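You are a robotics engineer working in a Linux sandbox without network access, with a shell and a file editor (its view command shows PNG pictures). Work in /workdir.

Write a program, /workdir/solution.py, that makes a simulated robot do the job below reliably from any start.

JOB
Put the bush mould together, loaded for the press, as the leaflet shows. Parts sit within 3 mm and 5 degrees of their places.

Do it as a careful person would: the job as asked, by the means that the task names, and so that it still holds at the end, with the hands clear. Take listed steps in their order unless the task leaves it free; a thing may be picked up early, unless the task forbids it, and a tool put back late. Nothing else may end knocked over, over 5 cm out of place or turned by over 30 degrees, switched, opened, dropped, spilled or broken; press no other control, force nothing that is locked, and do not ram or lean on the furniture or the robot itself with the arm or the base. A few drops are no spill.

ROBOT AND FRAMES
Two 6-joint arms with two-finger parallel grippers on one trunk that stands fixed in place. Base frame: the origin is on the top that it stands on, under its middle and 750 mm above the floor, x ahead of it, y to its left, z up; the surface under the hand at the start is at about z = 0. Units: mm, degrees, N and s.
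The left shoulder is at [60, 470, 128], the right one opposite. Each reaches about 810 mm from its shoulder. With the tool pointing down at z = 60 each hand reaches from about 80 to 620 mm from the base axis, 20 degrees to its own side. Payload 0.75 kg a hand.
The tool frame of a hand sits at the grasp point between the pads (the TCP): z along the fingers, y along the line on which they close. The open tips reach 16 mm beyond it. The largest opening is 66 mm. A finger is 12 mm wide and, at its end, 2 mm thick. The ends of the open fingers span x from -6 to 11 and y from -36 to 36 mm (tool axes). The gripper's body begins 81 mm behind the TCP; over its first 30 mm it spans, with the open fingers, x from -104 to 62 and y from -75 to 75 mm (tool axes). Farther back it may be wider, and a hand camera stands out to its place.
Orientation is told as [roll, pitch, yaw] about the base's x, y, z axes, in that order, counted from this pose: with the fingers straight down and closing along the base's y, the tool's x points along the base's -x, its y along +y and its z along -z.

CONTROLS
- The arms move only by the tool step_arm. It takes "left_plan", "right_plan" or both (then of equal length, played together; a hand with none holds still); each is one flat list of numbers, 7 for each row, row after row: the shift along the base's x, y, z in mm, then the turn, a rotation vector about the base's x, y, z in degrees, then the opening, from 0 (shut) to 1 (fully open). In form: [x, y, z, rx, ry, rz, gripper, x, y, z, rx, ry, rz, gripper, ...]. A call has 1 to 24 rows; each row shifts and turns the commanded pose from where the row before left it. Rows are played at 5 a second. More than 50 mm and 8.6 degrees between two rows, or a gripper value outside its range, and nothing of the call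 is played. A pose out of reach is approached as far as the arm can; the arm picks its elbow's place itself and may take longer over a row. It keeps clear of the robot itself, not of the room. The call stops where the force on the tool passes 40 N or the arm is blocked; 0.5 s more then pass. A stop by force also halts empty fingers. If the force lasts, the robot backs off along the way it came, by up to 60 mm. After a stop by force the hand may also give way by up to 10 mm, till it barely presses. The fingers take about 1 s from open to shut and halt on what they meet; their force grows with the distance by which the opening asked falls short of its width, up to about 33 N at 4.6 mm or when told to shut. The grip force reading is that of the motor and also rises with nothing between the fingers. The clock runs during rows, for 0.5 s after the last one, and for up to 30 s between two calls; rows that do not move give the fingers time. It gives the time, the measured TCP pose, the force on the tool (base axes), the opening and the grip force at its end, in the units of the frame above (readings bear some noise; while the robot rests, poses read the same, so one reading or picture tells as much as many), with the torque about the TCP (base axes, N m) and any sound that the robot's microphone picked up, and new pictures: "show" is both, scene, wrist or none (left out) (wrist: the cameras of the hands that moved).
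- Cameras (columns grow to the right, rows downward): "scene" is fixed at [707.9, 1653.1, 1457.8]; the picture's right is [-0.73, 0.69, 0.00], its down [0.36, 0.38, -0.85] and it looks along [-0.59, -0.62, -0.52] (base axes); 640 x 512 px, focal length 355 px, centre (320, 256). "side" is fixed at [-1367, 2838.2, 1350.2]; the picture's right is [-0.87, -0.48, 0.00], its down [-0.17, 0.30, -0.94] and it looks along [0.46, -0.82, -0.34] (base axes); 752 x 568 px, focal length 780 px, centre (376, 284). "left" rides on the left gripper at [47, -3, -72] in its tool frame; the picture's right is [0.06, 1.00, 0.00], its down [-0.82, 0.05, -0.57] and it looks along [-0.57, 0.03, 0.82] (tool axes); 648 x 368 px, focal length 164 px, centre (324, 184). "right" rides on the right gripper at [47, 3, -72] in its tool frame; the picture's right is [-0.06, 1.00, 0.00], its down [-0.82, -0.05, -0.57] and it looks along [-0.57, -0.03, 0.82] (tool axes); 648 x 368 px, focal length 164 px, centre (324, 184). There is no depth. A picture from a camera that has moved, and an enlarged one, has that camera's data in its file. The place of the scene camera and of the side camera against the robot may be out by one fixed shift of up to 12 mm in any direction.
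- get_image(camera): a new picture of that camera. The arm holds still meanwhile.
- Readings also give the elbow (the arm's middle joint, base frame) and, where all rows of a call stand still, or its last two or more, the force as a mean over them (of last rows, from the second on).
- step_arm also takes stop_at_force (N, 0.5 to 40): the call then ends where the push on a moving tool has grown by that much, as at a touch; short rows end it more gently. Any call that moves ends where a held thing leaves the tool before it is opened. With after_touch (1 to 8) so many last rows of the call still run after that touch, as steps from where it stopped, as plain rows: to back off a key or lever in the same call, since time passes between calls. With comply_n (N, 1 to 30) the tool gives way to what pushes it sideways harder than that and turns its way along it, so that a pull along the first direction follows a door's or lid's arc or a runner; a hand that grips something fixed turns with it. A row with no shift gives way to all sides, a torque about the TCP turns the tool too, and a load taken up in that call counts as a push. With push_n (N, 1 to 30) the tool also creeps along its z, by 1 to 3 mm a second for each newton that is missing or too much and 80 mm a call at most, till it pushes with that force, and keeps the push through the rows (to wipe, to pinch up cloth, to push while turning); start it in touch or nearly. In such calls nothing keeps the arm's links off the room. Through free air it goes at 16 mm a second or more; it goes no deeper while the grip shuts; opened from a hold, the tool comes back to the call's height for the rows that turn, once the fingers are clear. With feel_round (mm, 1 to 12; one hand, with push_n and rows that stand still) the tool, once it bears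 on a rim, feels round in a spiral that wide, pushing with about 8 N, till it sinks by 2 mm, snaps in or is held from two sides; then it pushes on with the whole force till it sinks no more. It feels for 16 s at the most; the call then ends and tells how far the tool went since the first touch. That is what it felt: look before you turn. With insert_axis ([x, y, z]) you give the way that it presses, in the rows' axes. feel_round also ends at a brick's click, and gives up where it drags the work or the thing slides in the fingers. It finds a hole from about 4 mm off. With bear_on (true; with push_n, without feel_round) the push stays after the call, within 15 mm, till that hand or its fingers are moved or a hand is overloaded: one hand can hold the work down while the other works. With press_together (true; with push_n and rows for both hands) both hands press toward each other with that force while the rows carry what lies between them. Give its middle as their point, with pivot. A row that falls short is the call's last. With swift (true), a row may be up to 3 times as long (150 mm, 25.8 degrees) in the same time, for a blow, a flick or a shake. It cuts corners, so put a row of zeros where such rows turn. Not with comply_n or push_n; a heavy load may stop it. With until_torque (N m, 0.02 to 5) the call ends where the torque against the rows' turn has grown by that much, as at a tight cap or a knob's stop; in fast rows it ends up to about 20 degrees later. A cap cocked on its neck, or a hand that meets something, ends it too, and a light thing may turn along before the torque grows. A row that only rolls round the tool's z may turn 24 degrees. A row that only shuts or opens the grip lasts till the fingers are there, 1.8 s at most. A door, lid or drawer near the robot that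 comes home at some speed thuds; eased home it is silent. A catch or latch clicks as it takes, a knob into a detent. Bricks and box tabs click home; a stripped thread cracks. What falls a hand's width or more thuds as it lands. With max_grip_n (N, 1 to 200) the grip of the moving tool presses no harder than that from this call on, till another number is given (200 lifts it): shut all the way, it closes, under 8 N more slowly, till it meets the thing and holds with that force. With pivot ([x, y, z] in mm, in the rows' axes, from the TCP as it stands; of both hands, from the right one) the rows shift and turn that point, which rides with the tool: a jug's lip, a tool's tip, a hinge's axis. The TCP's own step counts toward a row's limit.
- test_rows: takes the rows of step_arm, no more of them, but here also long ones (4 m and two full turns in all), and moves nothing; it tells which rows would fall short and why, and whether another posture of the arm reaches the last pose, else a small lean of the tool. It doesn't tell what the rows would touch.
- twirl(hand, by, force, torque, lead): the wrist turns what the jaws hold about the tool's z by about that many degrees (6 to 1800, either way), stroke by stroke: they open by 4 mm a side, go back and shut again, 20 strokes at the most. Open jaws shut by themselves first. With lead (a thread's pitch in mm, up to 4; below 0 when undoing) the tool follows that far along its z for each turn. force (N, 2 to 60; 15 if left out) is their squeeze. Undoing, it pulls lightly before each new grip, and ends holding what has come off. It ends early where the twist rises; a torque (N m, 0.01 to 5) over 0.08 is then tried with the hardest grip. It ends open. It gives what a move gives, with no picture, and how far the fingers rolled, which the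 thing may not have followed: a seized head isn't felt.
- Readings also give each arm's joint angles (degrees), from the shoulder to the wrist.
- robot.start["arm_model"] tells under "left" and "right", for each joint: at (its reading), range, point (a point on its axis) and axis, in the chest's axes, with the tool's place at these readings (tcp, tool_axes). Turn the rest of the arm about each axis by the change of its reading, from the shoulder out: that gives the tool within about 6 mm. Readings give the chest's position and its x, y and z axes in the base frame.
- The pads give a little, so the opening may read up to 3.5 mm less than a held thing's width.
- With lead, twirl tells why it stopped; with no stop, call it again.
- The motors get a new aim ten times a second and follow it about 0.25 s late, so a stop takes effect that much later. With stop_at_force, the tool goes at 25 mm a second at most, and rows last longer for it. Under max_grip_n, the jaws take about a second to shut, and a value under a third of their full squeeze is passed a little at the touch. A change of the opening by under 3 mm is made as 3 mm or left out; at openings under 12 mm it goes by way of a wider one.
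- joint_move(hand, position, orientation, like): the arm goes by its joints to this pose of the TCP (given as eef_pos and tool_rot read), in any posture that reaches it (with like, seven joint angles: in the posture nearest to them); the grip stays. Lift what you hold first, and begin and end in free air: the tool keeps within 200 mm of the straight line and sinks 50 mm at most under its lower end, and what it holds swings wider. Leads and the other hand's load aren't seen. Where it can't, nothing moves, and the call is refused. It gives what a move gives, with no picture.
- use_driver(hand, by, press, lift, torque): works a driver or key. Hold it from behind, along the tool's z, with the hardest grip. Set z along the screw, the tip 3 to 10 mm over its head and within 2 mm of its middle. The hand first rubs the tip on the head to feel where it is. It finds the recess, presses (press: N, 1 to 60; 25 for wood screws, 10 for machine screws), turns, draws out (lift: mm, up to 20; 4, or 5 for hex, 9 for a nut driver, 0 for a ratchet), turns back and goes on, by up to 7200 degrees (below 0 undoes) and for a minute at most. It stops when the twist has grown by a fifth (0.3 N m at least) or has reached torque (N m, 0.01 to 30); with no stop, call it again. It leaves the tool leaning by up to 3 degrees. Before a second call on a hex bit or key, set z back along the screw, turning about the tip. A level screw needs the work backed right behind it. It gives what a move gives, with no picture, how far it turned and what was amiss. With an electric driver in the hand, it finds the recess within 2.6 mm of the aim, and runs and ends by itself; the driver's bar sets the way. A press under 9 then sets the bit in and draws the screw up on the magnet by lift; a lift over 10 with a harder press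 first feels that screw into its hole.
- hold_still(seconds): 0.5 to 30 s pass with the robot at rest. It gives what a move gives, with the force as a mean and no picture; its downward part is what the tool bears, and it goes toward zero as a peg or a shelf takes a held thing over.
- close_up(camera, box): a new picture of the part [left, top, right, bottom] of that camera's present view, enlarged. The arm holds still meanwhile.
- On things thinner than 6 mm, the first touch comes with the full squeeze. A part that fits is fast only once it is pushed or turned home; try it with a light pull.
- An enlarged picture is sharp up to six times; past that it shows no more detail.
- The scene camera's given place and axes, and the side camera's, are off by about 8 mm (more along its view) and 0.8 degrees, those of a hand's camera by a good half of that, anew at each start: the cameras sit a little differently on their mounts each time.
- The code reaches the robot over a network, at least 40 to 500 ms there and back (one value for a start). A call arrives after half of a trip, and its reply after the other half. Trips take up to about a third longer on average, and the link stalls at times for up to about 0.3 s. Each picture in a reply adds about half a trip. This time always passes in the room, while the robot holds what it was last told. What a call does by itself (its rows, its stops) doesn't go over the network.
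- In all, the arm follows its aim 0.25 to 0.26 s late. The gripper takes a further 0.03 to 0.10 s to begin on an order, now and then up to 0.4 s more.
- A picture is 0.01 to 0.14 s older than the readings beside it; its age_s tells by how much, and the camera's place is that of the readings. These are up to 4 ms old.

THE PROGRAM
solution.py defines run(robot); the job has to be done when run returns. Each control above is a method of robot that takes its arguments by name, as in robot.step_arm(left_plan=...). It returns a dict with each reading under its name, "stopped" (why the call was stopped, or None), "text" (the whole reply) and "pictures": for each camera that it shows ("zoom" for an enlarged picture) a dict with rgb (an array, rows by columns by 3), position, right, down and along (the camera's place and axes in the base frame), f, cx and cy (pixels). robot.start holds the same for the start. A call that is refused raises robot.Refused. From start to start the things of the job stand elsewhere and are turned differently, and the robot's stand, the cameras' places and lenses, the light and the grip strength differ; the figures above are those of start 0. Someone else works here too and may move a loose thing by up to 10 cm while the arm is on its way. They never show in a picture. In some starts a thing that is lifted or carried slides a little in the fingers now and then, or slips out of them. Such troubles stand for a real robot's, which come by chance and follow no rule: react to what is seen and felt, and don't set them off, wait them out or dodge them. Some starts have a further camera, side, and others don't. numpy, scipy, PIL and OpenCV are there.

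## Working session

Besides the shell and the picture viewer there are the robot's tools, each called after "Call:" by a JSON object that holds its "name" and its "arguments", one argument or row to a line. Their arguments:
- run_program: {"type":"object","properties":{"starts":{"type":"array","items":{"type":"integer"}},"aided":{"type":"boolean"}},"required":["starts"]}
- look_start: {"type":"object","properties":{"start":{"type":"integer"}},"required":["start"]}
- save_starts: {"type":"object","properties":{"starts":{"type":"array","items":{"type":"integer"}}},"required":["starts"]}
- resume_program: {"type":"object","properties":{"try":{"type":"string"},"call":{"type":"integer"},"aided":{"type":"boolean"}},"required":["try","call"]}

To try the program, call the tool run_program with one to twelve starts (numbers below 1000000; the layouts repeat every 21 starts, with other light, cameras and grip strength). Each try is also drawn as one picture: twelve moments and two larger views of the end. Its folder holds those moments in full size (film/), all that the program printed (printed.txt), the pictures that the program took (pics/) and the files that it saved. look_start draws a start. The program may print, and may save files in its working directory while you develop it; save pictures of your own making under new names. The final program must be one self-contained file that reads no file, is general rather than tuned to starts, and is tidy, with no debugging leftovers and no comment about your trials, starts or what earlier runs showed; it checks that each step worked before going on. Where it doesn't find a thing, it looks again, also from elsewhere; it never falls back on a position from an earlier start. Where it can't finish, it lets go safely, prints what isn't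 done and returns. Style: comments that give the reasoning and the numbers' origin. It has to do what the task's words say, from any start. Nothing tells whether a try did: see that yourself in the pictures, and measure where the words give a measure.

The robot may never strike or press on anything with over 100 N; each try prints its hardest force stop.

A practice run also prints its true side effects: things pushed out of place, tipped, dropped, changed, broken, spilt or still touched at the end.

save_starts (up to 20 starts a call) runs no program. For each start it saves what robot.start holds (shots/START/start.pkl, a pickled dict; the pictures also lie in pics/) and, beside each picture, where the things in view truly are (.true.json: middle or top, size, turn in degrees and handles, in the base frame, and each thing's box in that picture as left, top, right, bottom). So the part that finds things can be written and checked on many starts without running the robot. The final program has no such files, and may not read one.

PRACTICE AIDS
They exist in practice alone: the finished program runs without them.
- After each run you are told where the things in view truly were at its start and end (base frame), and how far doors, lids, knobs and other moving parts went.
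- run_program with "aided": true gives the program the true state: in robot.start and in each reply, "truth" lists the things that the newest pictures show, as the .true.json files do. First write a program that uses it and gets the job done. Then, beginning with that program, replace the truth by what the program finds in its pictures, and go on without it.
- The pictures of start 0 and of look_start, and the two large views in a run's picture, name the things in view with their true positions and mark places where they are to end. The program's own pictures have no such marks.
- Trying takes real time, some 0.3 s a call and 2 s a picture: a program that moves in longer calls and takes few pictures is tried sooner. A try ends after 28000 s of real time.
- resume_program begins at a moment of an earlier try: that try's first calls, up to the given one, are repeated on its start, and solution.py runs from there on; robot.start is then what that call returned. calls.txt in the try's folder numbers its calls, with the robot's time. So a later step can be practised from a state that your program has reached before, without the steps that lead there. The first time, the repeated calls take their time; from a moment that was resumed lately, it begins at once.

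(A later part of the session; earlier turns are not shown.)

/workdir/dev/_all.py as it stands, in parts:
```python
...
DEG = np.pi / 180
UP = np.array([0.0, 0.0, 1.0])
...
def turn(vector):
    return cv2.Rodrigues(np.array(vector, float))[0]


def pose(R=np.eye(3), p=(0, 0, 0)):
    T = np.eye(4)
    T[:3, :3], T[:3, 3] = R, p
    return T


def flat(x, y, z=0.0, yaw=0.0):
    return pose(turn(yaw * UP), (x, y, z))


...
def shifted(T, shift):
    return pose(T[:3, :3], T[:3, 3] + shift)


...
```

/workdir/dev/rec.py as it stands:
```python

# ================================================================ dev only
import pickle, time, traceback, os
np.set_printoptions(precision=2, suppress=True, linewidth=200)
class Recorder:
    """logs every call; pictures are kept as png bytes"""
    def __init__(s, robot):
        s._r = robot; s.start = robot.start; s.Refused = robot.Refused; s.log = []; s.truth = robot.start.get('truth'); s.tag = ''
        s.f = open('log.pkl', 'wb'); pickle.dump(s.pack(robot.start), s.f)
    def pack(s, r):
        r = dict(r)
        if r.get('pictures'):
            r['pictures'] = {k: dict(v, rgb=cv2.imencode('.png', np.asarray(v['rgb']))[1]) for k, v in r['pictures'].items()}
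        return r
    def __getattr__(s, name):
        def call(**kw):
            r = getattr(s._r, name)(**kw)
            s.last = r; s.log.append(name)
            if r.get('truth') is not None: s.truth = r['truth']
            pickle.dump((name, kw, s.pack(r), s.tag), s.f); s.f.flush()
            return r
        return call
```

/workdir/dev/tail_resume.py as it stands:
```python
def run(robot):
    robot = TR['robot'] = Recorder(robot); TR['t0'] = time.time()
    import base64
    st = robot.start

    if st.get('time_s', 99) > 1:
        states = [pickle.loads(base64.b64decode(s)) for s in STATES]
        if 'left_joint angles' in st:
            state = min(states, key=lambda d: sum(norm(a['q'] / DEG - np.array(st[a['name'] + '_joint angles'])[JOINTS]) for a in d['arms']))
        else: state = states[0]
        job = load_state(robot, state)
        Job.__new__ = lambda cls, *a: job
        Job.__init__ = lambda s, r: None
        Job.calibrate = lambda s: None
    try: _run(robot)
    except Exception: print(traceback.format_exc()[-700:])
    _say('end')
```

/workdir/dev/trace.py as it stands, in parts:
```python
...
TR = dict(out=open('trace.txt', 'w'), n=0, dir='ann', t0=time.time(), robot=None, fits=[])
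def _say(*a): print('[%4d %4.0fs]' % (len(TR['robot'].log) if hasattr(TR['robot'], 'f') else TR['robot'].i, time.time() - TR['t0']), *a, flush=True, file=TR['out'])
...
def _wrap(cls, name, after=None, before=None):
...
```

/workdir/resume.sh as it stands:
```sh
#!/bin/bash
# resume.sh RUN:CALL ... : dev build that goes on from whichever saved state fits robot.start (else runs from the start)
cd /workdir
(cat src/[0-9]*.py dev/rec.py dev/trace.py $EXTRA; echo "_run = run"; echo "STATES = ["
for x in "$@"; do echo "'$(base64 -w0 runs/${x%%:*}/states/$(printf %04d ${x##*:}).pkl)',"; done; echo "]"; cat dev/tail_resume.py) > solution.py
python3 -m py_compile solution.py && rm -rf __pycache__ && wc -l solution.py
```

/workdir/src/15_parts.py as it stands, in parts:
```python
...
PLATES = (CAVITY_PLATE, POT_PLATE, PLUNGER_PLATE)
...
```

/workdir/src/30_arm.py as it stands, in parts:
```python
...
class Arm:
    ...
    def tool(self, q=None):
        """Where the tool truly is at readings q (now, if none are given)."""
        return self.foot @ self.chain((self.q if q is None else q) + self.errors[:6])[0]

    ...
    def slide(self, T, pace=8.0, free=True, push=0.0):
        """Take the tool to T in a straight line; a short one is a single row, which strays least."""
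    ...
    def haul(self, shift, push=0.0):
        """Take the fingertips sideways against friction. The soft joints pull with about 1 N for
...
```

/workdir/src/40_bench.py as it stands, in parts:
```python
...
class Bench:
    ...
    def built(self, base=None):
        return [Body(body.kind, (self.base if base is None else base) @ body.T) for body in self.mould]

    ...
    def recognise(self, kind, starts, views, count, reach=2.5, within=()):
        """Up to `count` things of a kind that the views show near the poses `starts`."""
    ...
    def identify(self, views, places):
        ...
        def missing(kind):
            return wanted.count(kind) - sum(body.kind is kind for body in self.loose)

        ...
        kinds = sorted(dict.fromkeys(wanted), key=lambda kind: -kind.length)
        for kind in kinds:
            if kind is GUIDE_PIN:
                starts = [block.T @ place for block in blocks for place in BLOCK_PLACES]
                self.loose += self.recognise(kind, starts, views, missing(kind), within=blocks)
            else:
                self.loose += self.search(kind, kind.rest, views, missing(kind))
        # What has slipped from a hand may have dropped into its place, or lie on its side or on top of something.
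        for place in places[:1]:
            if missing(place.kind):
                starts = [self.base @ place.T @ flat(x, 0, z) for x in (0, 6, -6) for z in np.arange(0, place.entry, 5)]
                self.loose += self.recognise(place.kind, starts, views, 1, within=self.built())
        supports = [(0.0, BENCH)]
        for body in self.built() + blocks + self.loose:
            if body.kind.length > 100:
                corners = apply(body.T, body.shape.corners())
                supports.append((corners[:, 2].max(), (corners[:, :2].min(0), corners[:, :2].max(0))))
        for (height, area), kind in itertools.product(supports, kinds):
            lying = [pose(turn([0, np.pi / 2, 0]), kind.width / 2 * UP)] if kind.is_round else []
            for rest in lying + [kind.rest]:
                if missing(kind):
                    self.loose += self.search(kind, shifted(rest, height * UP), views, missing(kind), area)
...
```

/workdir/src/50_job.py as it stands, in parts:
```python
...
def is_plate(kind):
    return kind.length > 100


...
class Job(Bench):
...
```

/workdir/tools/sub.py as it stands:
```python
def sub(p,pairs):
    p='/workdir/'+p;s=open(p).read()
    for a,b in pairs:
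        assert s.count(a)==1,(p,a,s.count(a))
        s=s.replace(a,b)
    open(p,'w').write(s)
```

```bash
cd /workdir; for r in runs/043_* runs/044_*; do echo $r; grep -E "FULL|EMPTY|thread|SHIFT|SITS (cav|pot|plu)|Trying|came|Traceback|Error" $r/trace.txt | cut -c13-170; done
```

```text
runs/043_start116
   thread: True #15 merits 0.70/317 0.73/317 0.76/317 0.78/317 0.78/317 0.76/317 0.77/317 0.75/317 0.71/317 0.71/317 0.70/317 0.70/317 0.71/317 0.72/317
   SITS cavity plate [-0.8 -0.2 -0. ] deg [ 0.4 -0.4 -0.4] mm home 0.58 raised 0.59
 FULL  cavity plate 0.59 colour 1 other 0 at [ 0.4 -0.1  1. ] (3.8s)
 EMPTY outer shell 0.32 colour 1 other 0 at [3.9 0.1 6.9] (0.8s)
 CLOSE-EMPTY outer shell 0.29 [-9.8  5.   0. ] deg [0.2 0.3 2.7] mm
 FULL  outer shell 0.52 colour 1 other 0 at [ 0.8 -0.3  1.2] (1.0s)
 EMPTY outer shell 0.33 colour 1 other 0 at [ 1.3 -0.3  2.2] (1.1s)
 CLOSE-EMPTY outer shell 0.27 [5.5 3.8 0.1] deg [ 0.9 -1.4  2.5] mm
 FULL  outer shell 0.49 colour 1 other 0 at [0.3 0.9 1.3] (1.0s)
 EMPTY pot plate 0.32 colour 1 other 1 at [ 0.4 -0.5  0.8] (3.8s)
   SITS pot plate [ 0.  -0.2 -0.1] deg [ 0.9 -0.1 -0.5] mm home 0.27 raised 0.28
 CLOSE-EMPTY pot plate 0.27 [ 0.  -0.2 -0.1] deg [ 0.9 -0.1 -0.5] mm
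   thread: True #36 merits 0.82/333 0.84/333 0.82/333 0.82/333 0.82/333 0.82/333
   SITS pot plate [-0.7  0.3  0.2] deg [-0.   0.1 -0.1] mm home 0.78 raised 0.80
 FULL  pot plate 0.64 colour 1 other 0 at [-3.3  0.8 -2.1] (2.7s)
 EMPTY rubber charge 0.47 colour 0 other 0 at [-5.5 -0.1 -1. ] (0.6s)
 CLOSE-EMPTY rubber charge 0.59 [-0.4  1.5 -0.5] deg [-2.1  3.9 20. ] mm
 FULL  rubber charge 0.57 colour 1 other 0 at [3.3 1.7 6.2] (0.5s)
 EMPTY rubber charge 0.60 colour 0 other 0 at [ 0.   0.1 -1.8] (0.5s)
 CLOSE-EMPTY rubber charge 0.76 [ 3.6 -1.  -0.1] deg [-2.1 -2.3 23.3] mm
 FULL  rubber charge 0.56 colour 1 other 0 at [-8.3 -1.9 12.5] (0.9s)
 EMPTY plunger plate 0.33 colour 1 other 1 at [-4.6 -3.2 -1. ] (1.6s)
   SITS plunger plate [-2.7  0.2  0.6] deg [-0.4 -0.1  6.1] mm home 0.25 raised 0.30
 CLOSE-EMPTY plunger plate 0.30 [-2.7  0.2  0.6] deg [-0.4 -0.1  6.1] mm
   thread: True #52 merits 0.76/157 0.78/157 0.73/157 0.73/157
   SITS plunger plate [-0.1 -0.   0.1] deg [ 0.  -0.3  0.2] mm home 0.76 raised 0.77
 FULL  plunger plate 0.63 colour 1 other 0 at [ 2.2 -0.2 -1.7] (1.1s)
runs/044_start125
   thread: True #12 merits 0.80/319 0.79/319 0.77/319 0.78/319 0.80/319 0.80/319 0.79/319 0.73/319 0.79/319 0.80/319 0.79/319
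   SITS cavity plate [-0.5  0.1 -0.2] deg [-0.8  0.2 -0.4] mm home 0.73 raised 0.73
 FULL  cavity plate 0.69 colour 1 other 0 at [-0.3 -0.3  0.9] (4.4s)
 EMPTY outer shell 0.36 colour 1 other 0 at [ 3.  -2.5  6. ] (0.7s)
 CLOSE-EMPTY outer shell 0.27 [ 5.8 -3.4 -0. ] deg [-0.9 -1.5  2.3] mm
 FULL  outer shell 0.58 colour 1 other 0 at [-0.9 -0.2  1. ] (0.9s)
 EMPTY outer shell 0.30 colour 1 other 0 at [-1.1 -0.7  2.3] (0.8s)
 CLOSE-EMPTY outer shell 0.28 [6.2 3.3 0. ] deg [ 0.9 -1.4  2.4] mm
 FULL  outer shell 0.59 colour 1 other 0 at [-0.7 -1.   2. ] (1.3s)
 EMPTY pot plate 0.38 colour 1 other 1 at [-1.8  1.9 10.3] (4.3s)
   SITS pot plate [-2.  -0.9 -2.4] deg [-0.1  2.2 40.2] mm home 0.38 raised 0.46
 CLOSE-EMPTY pot plate 0.46 [-2.  -0.9 -2.4] deg [-0.1  2.2 40.2] mm
   thread: True #35 merits 0.80/313 0.80/313 0.80/313 0.79/313 0.77/313 0.76/313 0.75/313 0.74/313
   SITS pot plate [-1.  -0.2  0.1] deg [ 0.1 -0.2 -0.6] mm home 0.80 raised 0.81
 FULL  pot plate 0.74 colour 1 other 0 at [ 0.6 -0.6  0.8] (2.5s)
 EMPTY rubber charge 0.47 colour 0 other 0 at [ 5.9 -4.8  4.7] (0.4s)
 CLOSE-EMPTY rubber charge 0.64 [-0.3  0.4  0.1] deg [ 0.9 -2.5 17.5] mm
 FULL  rubber charge 0.62 colour 1 other 0 at [ 0.5 -1.2  0.9] (0.6s)
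 EMPTY rubber charge 0.43 colour 0 other 0 at [ 5.1 -1.1  0.9] (0.6s)
 CLOSE-EMPTY rubber charge 0.75 [-2.7  0.9 -0.1] deg [-0.5  4.5 18.9] mm
: a pose is out of the left arm's reach.
 FULL  rubber charge 0.76 colour 1 other 0 at [-0.  -0.5  0.7] (0.9s)
 EMPTY plunger plate 0.46 colour 1 other 0 at [ 4.2  0.3 -2.6] (1.9s)
   SITS plunger plate [6.3 4.1 2.3] deg [-0.6 -1.6 13.6] mm home 0.27 raised 0.37
 CLOSE-EMPTY plunger plate 0.37 [6.3 4.1 2.3] deg [-0.6 -1.6 13.6] mm
   thread: True #52 merits 0.80/155 0.75/155 0.78/155
   SITS plunger plate [-0.5  0.1  0.5] deg [ 0.2  0.4 -0.3] mm home 0.84 raised 0.85
 FULL  plunger plate 0.83 colour 1 other 0 at [ 0.7 -0.4  1. ] (1.2s)
```

```bash
cd /workdir/tools; python3 - <<'E'
from sub import sub
sub('src/40_bench.py',[('''        for place in places[:1]:
            if missing(place.kind):
                starts = [self.base @ place.T @ flat(x, 0, z) for x in (0, 6, -6) for z in np.arange(0, place.entry, 5)]
                self.loose += self.recognise(place.kind, starts, views, 1, within=self.built())
''','''        for place in places[:1]:
            for shifts in ([flat(x, 0) for x in (0, 6, -6)], [flat(0, 0, z) for z in np.arange(5, place.entry, 5)]):
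                if missing(place.kind):
                    starts = [self.base @ place.T @ shift for shift in shifts]
                    self.loose += self.recognise(place.kind, starts, views, 1, within=self.built())
''')])
E
cd ..; grep -B12 -A3 "out of the left" runs/044_start125/trace.txt | cut -c1-170 | head -40
cat > dev/x_cock.py <<'E'
# injected faults: each plate is cocked twice on its way down, and set down 2.5 mm off the middle
INJ = {}
_lower2 = Job.lower
def _l(s, arm, goal, is_well=lambda: True):
    kind = arm.held.kind
    if not is_plate(kind): return _lower2(s, arm, goal, is_well)
    n = INJ[kind] = INJ.get(kind, 0) + 1
    if n <= 2:
        h = arm.tool()[2, 3] - goal[2, 3]
        arm.slide(shifted(arm.tool(), -min(14, h / 3) * UP), 11, False)
        ang = (5 if n == 1 else -5) * DEG; c = (arm.tool() @ arm.held.T)[:3, 3]
        X = pose(p=c) @ pose(turn(ang * arm.tool()[:3, 1])) @ pose(p=-c)
        arm.slide(X @ arm.tool(), 4, False)
        arm.slide(shifted(arm.tool(), -6 * UP), 11, False, 6)
        t = TR['robot'].get_image(camera=arm.name)['truth']; t = t['things'] if isinstance(t, dict) else t
        _say('INJECT cock', [(x['name'][:5], x['tilt'], x['foot_top_z']) for x in t if x['name'] in (kind.name, 'guide pin')], arm.force)
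    r = _lower2(s, arm, goal, is_well)
    if r:
        arm.haul(s.base[:3, :2] @ np.array([(2.8, 0), (-2, 2), (-2.8, 0)][PLATES.index(kind)])); _say('INJECT offset')
    return r
Job.lower = _l
def _truth(s, r, c, *a):
    t = TR['robot'].truth; t = t['things'] if isinstance(t, dict) else t
    _say('TRUE', [(x['name'][:5], x['centre']) for x in t if x['name'] in ('mould base', a[1].kind.name)]) if is_plate(a[1].kind) else None
_wrap(Job, 'measure', _truth)
E
EXTRA=dev/x_cock.py ./resume.sh 042_start116:465 042_start125:532
```

```text
[ 321  704s]   CHARGES [([0.3, -0.5], -0.3)] true [([29.0, -0.2], -0.4)]
[ 353  743s] FULL  rubber charge 0.62 colour 1 other 0 at [ 0.5 -1.2  0.9] (0.6s)
[ 353  744s] EMPTY rubber charge 0.43 colour 0 other 0 at [ 5.1 -1.1  0.9] (0.6s)
[ 357  755s]   SITS rubber charge [-2.7  0.9 -0.1] deg [-0.5  4.5 18.9] mm home 0.44 raised 0.75
[ 357  755s]        #41 merits 0.70/598 0.85/304 0.75/101
[ 357  755s] CLOSE-EMPTY rubber charge 0.75 [-2.7  0.9 -0.1] deg [-0.5  4.5 18.9] mm
[ 357  755s] PLAN rubber charge -28.5 left from [401. 348.] ease 19.7/18.5 lean 0 
[ 362  766s]   look [0.  0.  0.1] deg [-0.1 -1.5  1. ] mm #42 merits 0.82/101
[ 364  769s]     step off 0.32 z 33.8 [-0.1 -0.1  0.2] deg [ 0.3 -0.1  0.1] mm F [ 1.6 -1.3  1.8] 
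[ 365  770s]     step off 0.46 z 29.6 [0.  0.3 0.1] deg [-0.3  0.2 -1.1] mm F [-1.2  1.1  2.4] 
[ 367  772s]     step off 1.20 z 20.9 [ 0.1 -0.3 -0.5] deg [-0.2 -1.2  0.9] mm F [ 0.8 -0.1  2.2] 
[ 368  774s]   picked: opening 27.5 off [ 0.   0.  -0.4] deg [ 1.8 -0.  -0.7] mm
[ 368  774s]   ! travel a pose is out of the left arm's reach 
[ 368  774s]   ! aim a pose is out of the left arm's reach 
[ 368  774s]   ! fill a pose is out of the left arm's reach 
Trying again: a pose is out of the left arm's reach.
[ 371  783s]   in hand [0.  0.  0.1] deg [-0.4  0.  -0.1] mm
[ 373  787s]     step off 0.44 z 25.2 [-0.1 -0.3 -0.3] deg [-0.5 -0.1 -0.4] mm F [1.1 0.  1.4] 
[ 374  789s]     step off 0.38 z 22.6 [ 0.1 -0.2  0.2] deg [-0.3  0.3 -0.1] mm F [ 0.6 -0.1  1.7] 
2093 solution.py
```

Call:
{"name": "resume_program", "arguments": {
  "try": "042_start116",
  "call": 465,
  "aided": true
}}

```text
start 116: the program ran to its end; ended at 1161 s after 314 calls; force stops 0; side effects: none; picture: runs/045_start116/film.png
truly, at the start (base frame, mm): mould base middle [230.0, 26.0, 12.0], turned -97.0 degrees; guide pin middle [379.0, 126.0, 50.0], turned -86.0 degrees; guide pin middle [395.0, -82.0, 50.0], turned -86.0 degrees; core pin middle [155.0, 216.0, 20.0], turned 63.0 degrees; inner tube middle [143.0, 113.0, 12.0], turned -164.0 degrees; outer shell middle [273.0, 317.0, 12.0], turned 161.0 degrees; core pin middle [311.0, 13.0, 20.0], turned 118.0 degrees; inner tube middle [207.0, 182.0, 12.0], turned 165.0 degrees; outer shell middle [422.0, 383.0, 12.0], turned 50.0 degrees; core pin middle [541.0, -277.0, 20.0], turned 75.0 degrees; inner tube middle [401.0, 229.0, 12.0], turned 86.0 degrees; outer shell middle [323.0, 219.0, 12.0],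 turned 54.0 degrees; cavity plate middle [172.0, -283.0, 12.0], turned 162.0 degrees; pot plate middle [119.0, -48.0, 10.0], turned -90.0 degrees; rubber charge middle [28.0, 139.0, 6.0], turned 118.0 degrees; rubber charge middle [3.0, 218.0, 6.0], turned -112.0 degrees
truly, at the end (base frame, mm): mould base middle [230.0, 26.0, 12.0], turned -97.0 degrees; guide pin middle [239.0, 112.0, 51.0], turned -108.0 degrees; guide pin middle [219.0, -59.0, 51.0], turned -63.0 degrees; inner tube middle [235.0, 72.0, 36.0], turned -170.0 degrees; outer shell middle [224.0, -21.0, 36.0], turned 99.0 degrees; inner tube middle [229.0, 26.0, 36.0], turned 158.0 degrees; outer shell middle [229.0, 26.0, 36.0], turned -4.0 degrees; inner tube middle [225.0, -20.0, 36.0], turned 21.0 degrees; outer shell middle [235.0, 72.0, 36.0], turned 7.0 degrees; cavity plate middle [229.0, 26.0, 36.0], turned -97.0 degrees; pot plate middle [229.0, 27.0, 58.0], turned -97.0 degrees; rubber charge middle [233.0, 56.0, 58.0], turned 83.0 degrees; rubber charge middle [226.0, -1.0, 58.0], turned -96.0 degrees; plunger plate middle [229.0, 27.0, 75.0], turned -97.0 degrees; set button middle [251.0, 407.0, 6.0], turned -80.0 degrees; set button middle [185.0, 407.0, 6.0], turned -40.0 degrees
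The mould is together and loaded.
```

```bash
cd /workdir; for r in runs/045_*; do echo $r; grep -E "INJECT|TRUE|lower:|thread|SHIFT|SITS (cav|pot|plu)|Trying|came|Traceback|Error" $r/trace.txt | grep -v -E "lower: True" | cut -c13-170; done
```

```text
runs/045_start116
 INJECT cock [('guide', 1, [7.0, 94.0]), ('guide', 1, [7.0, 94.0]), ('cavit', 3, [75.0, 109.0])] [ 0.8  2.3 -1.4]
   lower: False [-4.1  0.   0.1] deg [ 0.6  1.2 55.3] mm F [ 0.8  2.3 -1.4]
 INJECT cock [('guide', 2, [7.0, 95.0]), ('guide', 2, [7.0, 95.0]), ('cavit', 2, [64.0, 96.0])] [ 0.5  1.8 -1.4]
   lower: False [ 4.4 -1.   0. ] deg [ 0.7 -2.4 43.8] mm F [ 0.5  1.8 -1.4]
 INJECT offset
   thread: True #28 merits 0.71/317 0.71/317 0.74/317 0.75/317 0.73/317 0.73/317 0.74/317 0.75/317 0.76/317 0.74/317 0.75/317 0.76/317 0.76/317 0.76/317 0.75/
   SITS cavity plate [-0.8  0.   0.1] deg [ 0.6 -0.3 -0.3] mm home 0.60 raised 0.60
 TRUE [('mould', [230.0, 26.0, 12.0]), ('cavit', [229.0, 25.0, 36.0])]
 INJECT cock [('guide', 0, [7.0, 94.0]), ('guide', 0, [7.0, 94.0]), ('pot p', 3, [55.0, 86.0])] [ 0.7 -2.  -0.4]
   lower: False [ 5.6 -0.6  0.2] deg [-0.7 -0.4 11.3] mm F [ 0.7 -2.  -0.4]
 INJECT cock [('guide', 0, [7.0, 94.0]), ('guide', 0, [7.0, 94.0]), ('pot p', 0, [48.0, 68.0])] [-1.1  3.4 10. ]
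 INJECT offset
   thread: True #42 merits 0.82/331 0.82/331
   SITS pot plate [-0.7  0.4  0.1] deg [-0.1 -0.1 -0.1] mm home 0.80 raised 0.81
 TRUE [('mould', [230.0, 26.0, 12.0]), ('pot p', [229.0, 27.0, 58.0])]
 INJECT cock [('guide', 1, [7.0, 94.0]), ('guide', 1, [7.0, 94.0]), ('plung', 4, [61.0, 97.0])] [1.1 2.9 2.9]
 INJECT offset
   thread: True #52 merits 0.72/157
   SITS plunger plate [-0.2  0.1 -0.3] deg [-1.1  0.1 -0. ] mm home 0.77 raised 0.77
 TRUE [('mould', [230.0, 26.0, 12.0]), ('plung', [229.0, 27.0, 75.0])]
```

```bash
cd /workdir; grep -B13 "INJECT offset" runs/045_start116/trace.txt | cut -c1-140; grep -A9 "INJECT cock" runs/045_start116/trace.txt | cut -c1-140 | head -24
```

```text
[  78  153s]   in hand [0. 0. 0.] deg [ 0. -0.  0.] mm
[  79  156s]     slide z 46.1 [ 0.3 -0.   0. ] deg [-0.6  0.7  1.3] mm F [-0.5  1.3  1.5] (8,)
[  79  156s]   lower: True [ 0.3 -0.   0. ] deg [-0.3 -0.2  1.3] mm F [-0.5  1.3  1.5]
[  80  158s]     step off 2.81 z 46.2 [-0.  -0.1  0. ] deg [0.4 2.8 0.1] mm F [ 2.7 10.9 -6.4] (0.0,)
[  81  161s]     step off 3.81 z 46.2 [0.  0.1 0. ] deg [0.4 3.8 0.2] mm F [ 2.4  8.  -6. ] (0.0,)
[  82  164s]     step off 4.82 z 46.8 [0.  0.1 0. ] deg [0.6 4.8 0.7] mm F [ 2.2  6.1 -8.9] (0.0,)
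[  83  167s]     step off 5.83 z 46.9 [0.  0.1 0. ] deg [0.6 5.8 0.8] mm F [ 3.7 11.8 -7.7] (0.0,)
[  84  170s]     step off 6.35 z 48.0 [-0.2  0.   0. ] deg [0.5 6.4 1.9] mm F [ 2.   9.8 -7.4] (0.0,)
[  85  173s]     step off 7.30 z 48.3 [-0.3  0.1  0.1] deg [0.5 7.4 2.2] mm F [ 2.7 13.2 -7.6] (0.0,)
[  86  176s]     step off 8.41 z 48.4 [-0.2  0.1  0. ] deg [0.6 8.5 2.3] mm F [ 6.4 20.4 -6.7] (0.0,)
[  87  179s]     step off 9.28 z 49.0 [-0.3  0.1  0.1] deg [0.5 9.3 2.9] mm F [ 4.6 16.4 -7.2] (0.0,)
[  88  182s]     step off 10.28 z 49.1 [-0.3  0.1  0.1] deg [ 0.5 10.3  3. ] mm F [ 7.2 23.5 -5.6] (0.0,)
[  89  184s]     step off 10.94 z 49.8 [-0.4  0.2  0.2] deg [ 0.4 11.   3.7] mm F [ 5.5 19.3 -8. ] (0.0,)
[  90  187s] INJECT offset
--
[ 213  530s]     slide z 64.0 [ 0.2  0.1 -0. ] deg [-0.3  0.3 -1.5] mm F [-1.1  3.4 10. ] (6,)
[ 214  530s] INJECT cock [('guide', 0, [7.0, 94.0]), ('guide', 0, [7.0, 94.0]), ('pot p', 0, [48.0, 68.0])] [-1.1  3.4 10. ]
[ 214  530s]   lower: True [-4.1  0.4  0.2] deg [-0.2  1.5 -0.7] mm F [-1.1  3.4 10. ]
[ 215  537s]     step off 2.85 z 64.0 [0. 0. 0.] deg [-2.3 -1.7 -0. ] mm F [-0.2 -2.4  3.6] (0.0,)
[ 216  543s]     step off 3.85 z 64.0 [0. 0. 0.] deg [-3.1 -2.3 -0. ] mm F [-1.4  0.2  2.2] (0.0,)
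[ 217  550s]     step off 4.85 z 64.0 [0. 0. 0.] deg [-3.9 -2.9 -0. ] mm F [ 0.3 -3.4  3. ] (0.0,)
[ 218  556s]     step off 5.81 z 64.0 [0. 0. 0.] deg [-4.7 -3.4 -0. ] mm F [ 0.9 -5.3  4.3] (0.0,)
[ 219  562s]     step off 6.78 z 64.0 [0. 0. 0.] deg [-5.6 -3.9 -0.1] mm F [ 1.6 -8.1  4.9] (0.0,)
[ 220  569s]     step off 7.50 z 64.0 [ 0.1  0.  -0.1] deg [-6.3 -4.  -0.1] mm F [-1.6 -1.9  0.9] (0.0,)
[ 221  576s]     step off 8.49 z 64.0 [ 0.1  0.  -0.1] deg [-7.2 -4.5 -0.1] mm F [-1.6 -2.8  1.1] (0.0,)
[ 222  585s]     step off 9.49 z 64.0 [ 0.1  0.  -0.1] deg [-8.1 -4.9 -0.1] mm F [-1.2 -1.7  0.3] (0.0,)
[ 223  593s]     step off 10.49 z 64.0 [ 0.1  0.  -0.1] deg [-9.  -5.4 -0.1] mm F [-1.3 -3.8  1.2] (0.0,)
[ 224  600s]     step off 11.29 z 63.9 [ 0.1  0.  -0.1] deg [-9.7 -5.8 -0.1] mm F [-1.2 -6.4  1.8] (0.0,)
[ 225  606s] INJECT offset
--
[ 293  745s]     step off 0.97 z 113.4 [-0.2 -0.7 -0.3] deg [-0.7  0.4 -1.2] mm F [-0.6 -4.6 -4.5] 
[ 294  746s]     step off 0.47 z 109.1 [-0.3 -0.7  0. ] deg [-0.7 -0.2 -2.4] mm F [ 1.2  4.1 -2.6] 
[ 295  747s]     step off 0.41 z 108.3 [-0.2 -0.8  0.2] deg [-0.3  0.2  1.8] mm F [ 0.4  3.1 -1.7] (0,)
[ 296  754s]     step off 1.26 z 101.7 [-0.8 -0.7  0. ] deg [-0.9 -0.8 -4.2] mm F [-1.3 -5.9 -4.2] (np.int64(4),)
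[ 296  754s]   enter: True
[ 299  775s]     slide z 93.1 [-0.2  0.1  0.1] deg [-0.1  0.2 -3. ] mm F [1.1 2.9 2.9] (6,)
[ 300  776s] INJECT cock [('guide', 1, [7.0, 94.0]), ('guide', 1, [7.0, 94.0]), ('plung', 4, [61.0, 97.0])] [1.1 2.9 2.9]
[ 301  777s]   in hand [-0.1 -0.9  0. ] deg [-0.8 -0.1  0.4] mm
[ 301  777s]   lower: True [-5.7 -0.4 -0.1] deg [-0.3  1.1  2.5] mm F [1.1 2.9 2.9]
[ 302  786s]     step off 1.73 z 92.6 [ 0.3 -0.1  0. ] deg [ 0.  -1.8 -0.5] mm F [-1.1 -4.3 -1.7] (0.0,)
[ 303  794s]     step off 1.97 z 92.7 [ 0.5 -0.3  0. ] deg [ 0.3 -2.1 -0.4] mm F [-1.8 -5.5 -2.6] (0.0,)
[ 304  801s]     step off 2.78 z 92.7 [ 0.5 -0.3  0. ] deg [ 0.6 -2.8 -0.4] mm F [-2.4 -6.6 -2.5] (0.0,)
[ 305  810s]     step off 3.27 z 92.8 [ 0.5 -0.3 -0. ] deg [ 1.  -3.2 -0.3] mm F [ -3.6 -14.5  -3.7] (0.0,)
[ 306  817s] INJECT offset
[  23   42s] INJECT cock [('guide', 1, [7.0, 94.0]), ('guide', 1, [7.0, 94.0]), ('cavit', 3, [75.0, 109.0])] [ 0.8  2.3 -1.4]
[  24   43s]   in hand [ 0.2 -1.1  0.1] deg [ 0.2 -0.1  0.2] mm
[  24   43s]   lower: False [-4.1  0.   0.1] deg [ 0.6  1.2 55.3] mm F [ 0.8  2.3 -1.4]
[  25   44s]   in hand [ 0.1 -0.1  0. ] deg [-0.  -0.   0.1] mm
[  29   60s]     slide z 88.3 [-0.2  0.2  0.1] deg [-0.5 -2.1 -0.6] mm F [ 0.5  1.8 -1.4] (6,)
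[  30   61s] INJECT cock [('guide', 2, [7.0, 95.0]), ('guide', 2, [7.0, 95.0]), ('cavit', 2, [64.0, 96.0])] [ 0.5  1.8 -1.4]
[  31   61s]   in hand [-0.1  2.   0. ] deg [-0.1  0.   0.3] mm
[  31   61s]   lower: False [ 4.4 -1.   0. ] deg [ 0.7 -2.4 43.8] mm F [ 0.5  1.8 -1.4]
[  32   62s]   in hand [-0.1  0.1 -0. ] deg [ 0.   0.  -0.1] mm
[  34   66s]   in hand [-0.  0.  0.] deg [ 0. -0.  0.] mm
[  35   69s]     slide z 95.2 [ 0.6 -0.3 -0.1] deg [0.5 0.5 7.5] mm F [ 0.1  1.5 -2.9] (0,)
[  36   70s]   in hand [ 0. -0. -0.] deg [ 0.   0.  -0.1] mm
[  37   72s]     slide z 93.3 [ 0.7 -0.4 -0. ] deg [0.2 0.8 8.2] mm F [-0.5  1.8 -1.5] (0,)
[  38   73s]   in hand [-0.  0.  0.] deg [-0.  -0.   0.1] mm
[  39   76s]     slide z 91.2 [ 0.7 -0.4  0. ] deg [0.5 0.5 7.8] mm F [ 0.2  1.6 -2.1] (0,)
--
[ 207  499s] INJECT cock [('guide', 0, [7.0, 94.0]), ('guide', 0, [7.0, 94.0]), ('pot p', 3, [55.0, 86.0])] [ 0.7 -2.  -0.4]
[ 208  501s]   in hand [ 0.  -2.5 -0.1] deg [ 0.2 -0.1 -0. ] mm
[ 208  501s]   lower: False [ 5.6 -0.6  0.2] deg [-0.7 -0.4 11.3] mm F [ 0.7 -2.  -0.4]
[ 209  502s]   in hand [-0.1 -0.3  0. ] deg [0.1 0.  0.2] mm
[ 213  530s]     slide z 64.0 [ 0.2  0.1 -0. ] deg [-0.3  0.3 -1.5] mm F [-1.1  3.4 10. ] (6,)
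[ 214  530s] INJECT cock [('guide', 0, [7.0, 94.0]), ('guide', 0, [7.0, 94.0]), ('pot p', 0, [48.0, 68.0])] [-1.1  3.4 10. ]
[ 214  530s]   lower: True [-4.1  0.4  0.2] deg [-0.2  1.5 -0.7] mm F [-1.1  3.4 10. ]
[ 215  537s]     step off 2.85 z 64.0 [0. 0. 0.] deg [-2.3 -1.7 -0. ] mm F [-0.2 -2.4  3.6] (0.0,)
```

```bash
cd /workdir; ls; ls src dev tools | head -150; wc -l src/*; cat build.sh resume.sh
```

```text
build.sh
dev
drag.sh
pics
resume.sh
runs
shots
solution.py
src
start0
tools
dev:
_all.py
an1.py
an10.py
an11.py
an12.py
an13.py
an14.py
an15.py
an16.py
an17.py
an18.py
an19.py
an2.py
an20.py
an21.py
an22.py
an23.py
an24.py
an25.py
an26.py
an27.py
an28.py
an29.py
an3.py
an30.py
an31.py
an4.py
an5.py
an6.py
an7.py
an8.py
an9.py
cal_008_start0.pkl
cal_008_start2.pkl
cal_010_start12.pkl
cal_010_start5.pkl
cal_010_start7.pkl
cal_016_start0.pkl
calls.py
exp_head.py
fin.py
final_028.py
final_036.py
fit0.py
lag.py
lib0.py
offline.py
picview.py
plun.py
probe.py
rec.py
replay.py
show.py
src_028
src_036
st.py
stock_008_start0.pkl
stock_008_start2.pkl
stock_010_start12.pkl
stock_010_start5.pkl
stock_010_start7.pkl
t1.py
t2.py
t20.py
t21.py
t22.py
t23.py
t24.py
t25.py
t26.py
t27.py
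t28.py
t3.py
t30.py
t31.py
t32.py
t33.py
t34.py
t35.py
t4.py
t4b.py
t4c.py
t4d.py
t5.py
t6.py
t7.py
tail_collect.py
tail_drag.py
tail_empty.py
tail_guard.py
tail_job.py
tail_leaf.py
tail_move.py
tail_noise.py
tail_noise2.py
tail_resume.py
tail_stop.py
tilt.py
trace.py
x_cock.py
x_empty.py

src:
00_head.py
10_geom.py
15_parts.py
20_vision.py
30_arm.py
35_room.py
40_bench.py
50_job.py
90_run.py

tools:
brief.sh
lay.py
mont.py
off.py
pic.py
sub.py
   16 src/00_head.py
  308 src/10_geom.py
   85 src/15_parts.py
  209 src/20_vision.py
  331 src/30_arm.py
   84 src/35_room.py
  255 src/40_bench.py
  629 src/50_job.py
   14 src/90_run.py
 1931 total
#!/bin/bash
# build.sh            -> final solution ; build.sh TAIL -> dev build
cd /workdir
if [ -z "$1" ]; then cat src/[0-9]*.py > solution.py; else cat src/[0-9]*.py dev/rec.py dev/trace.py dev/tail_$1.py > solution.py; fi
python3 -m py_compile solution.py && rm -rf __pycache__ && wc -l solution.py
#!/bin/bash
# resume.sh RUN:CALL ... : dev build that goes on from whichever saved state fits robot.start (else runs from the start)
cd /workdir
(cat src/[0-9]*.py dev/rec.py dev/trace.py $EXTRA; echo "_run = run"; echo "STATES = ["
for x in "$@"; do echo "'$(base64 -w0 runs/${x%%:*}/states/$(printf %04d ${x##*:}).pkl)',"; done; echo "]"; cat dev/tail_resume.py) > solution.py
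python3 -m py_compile solution.py && rm -rf __pycache__ && wc -l solution.py
```

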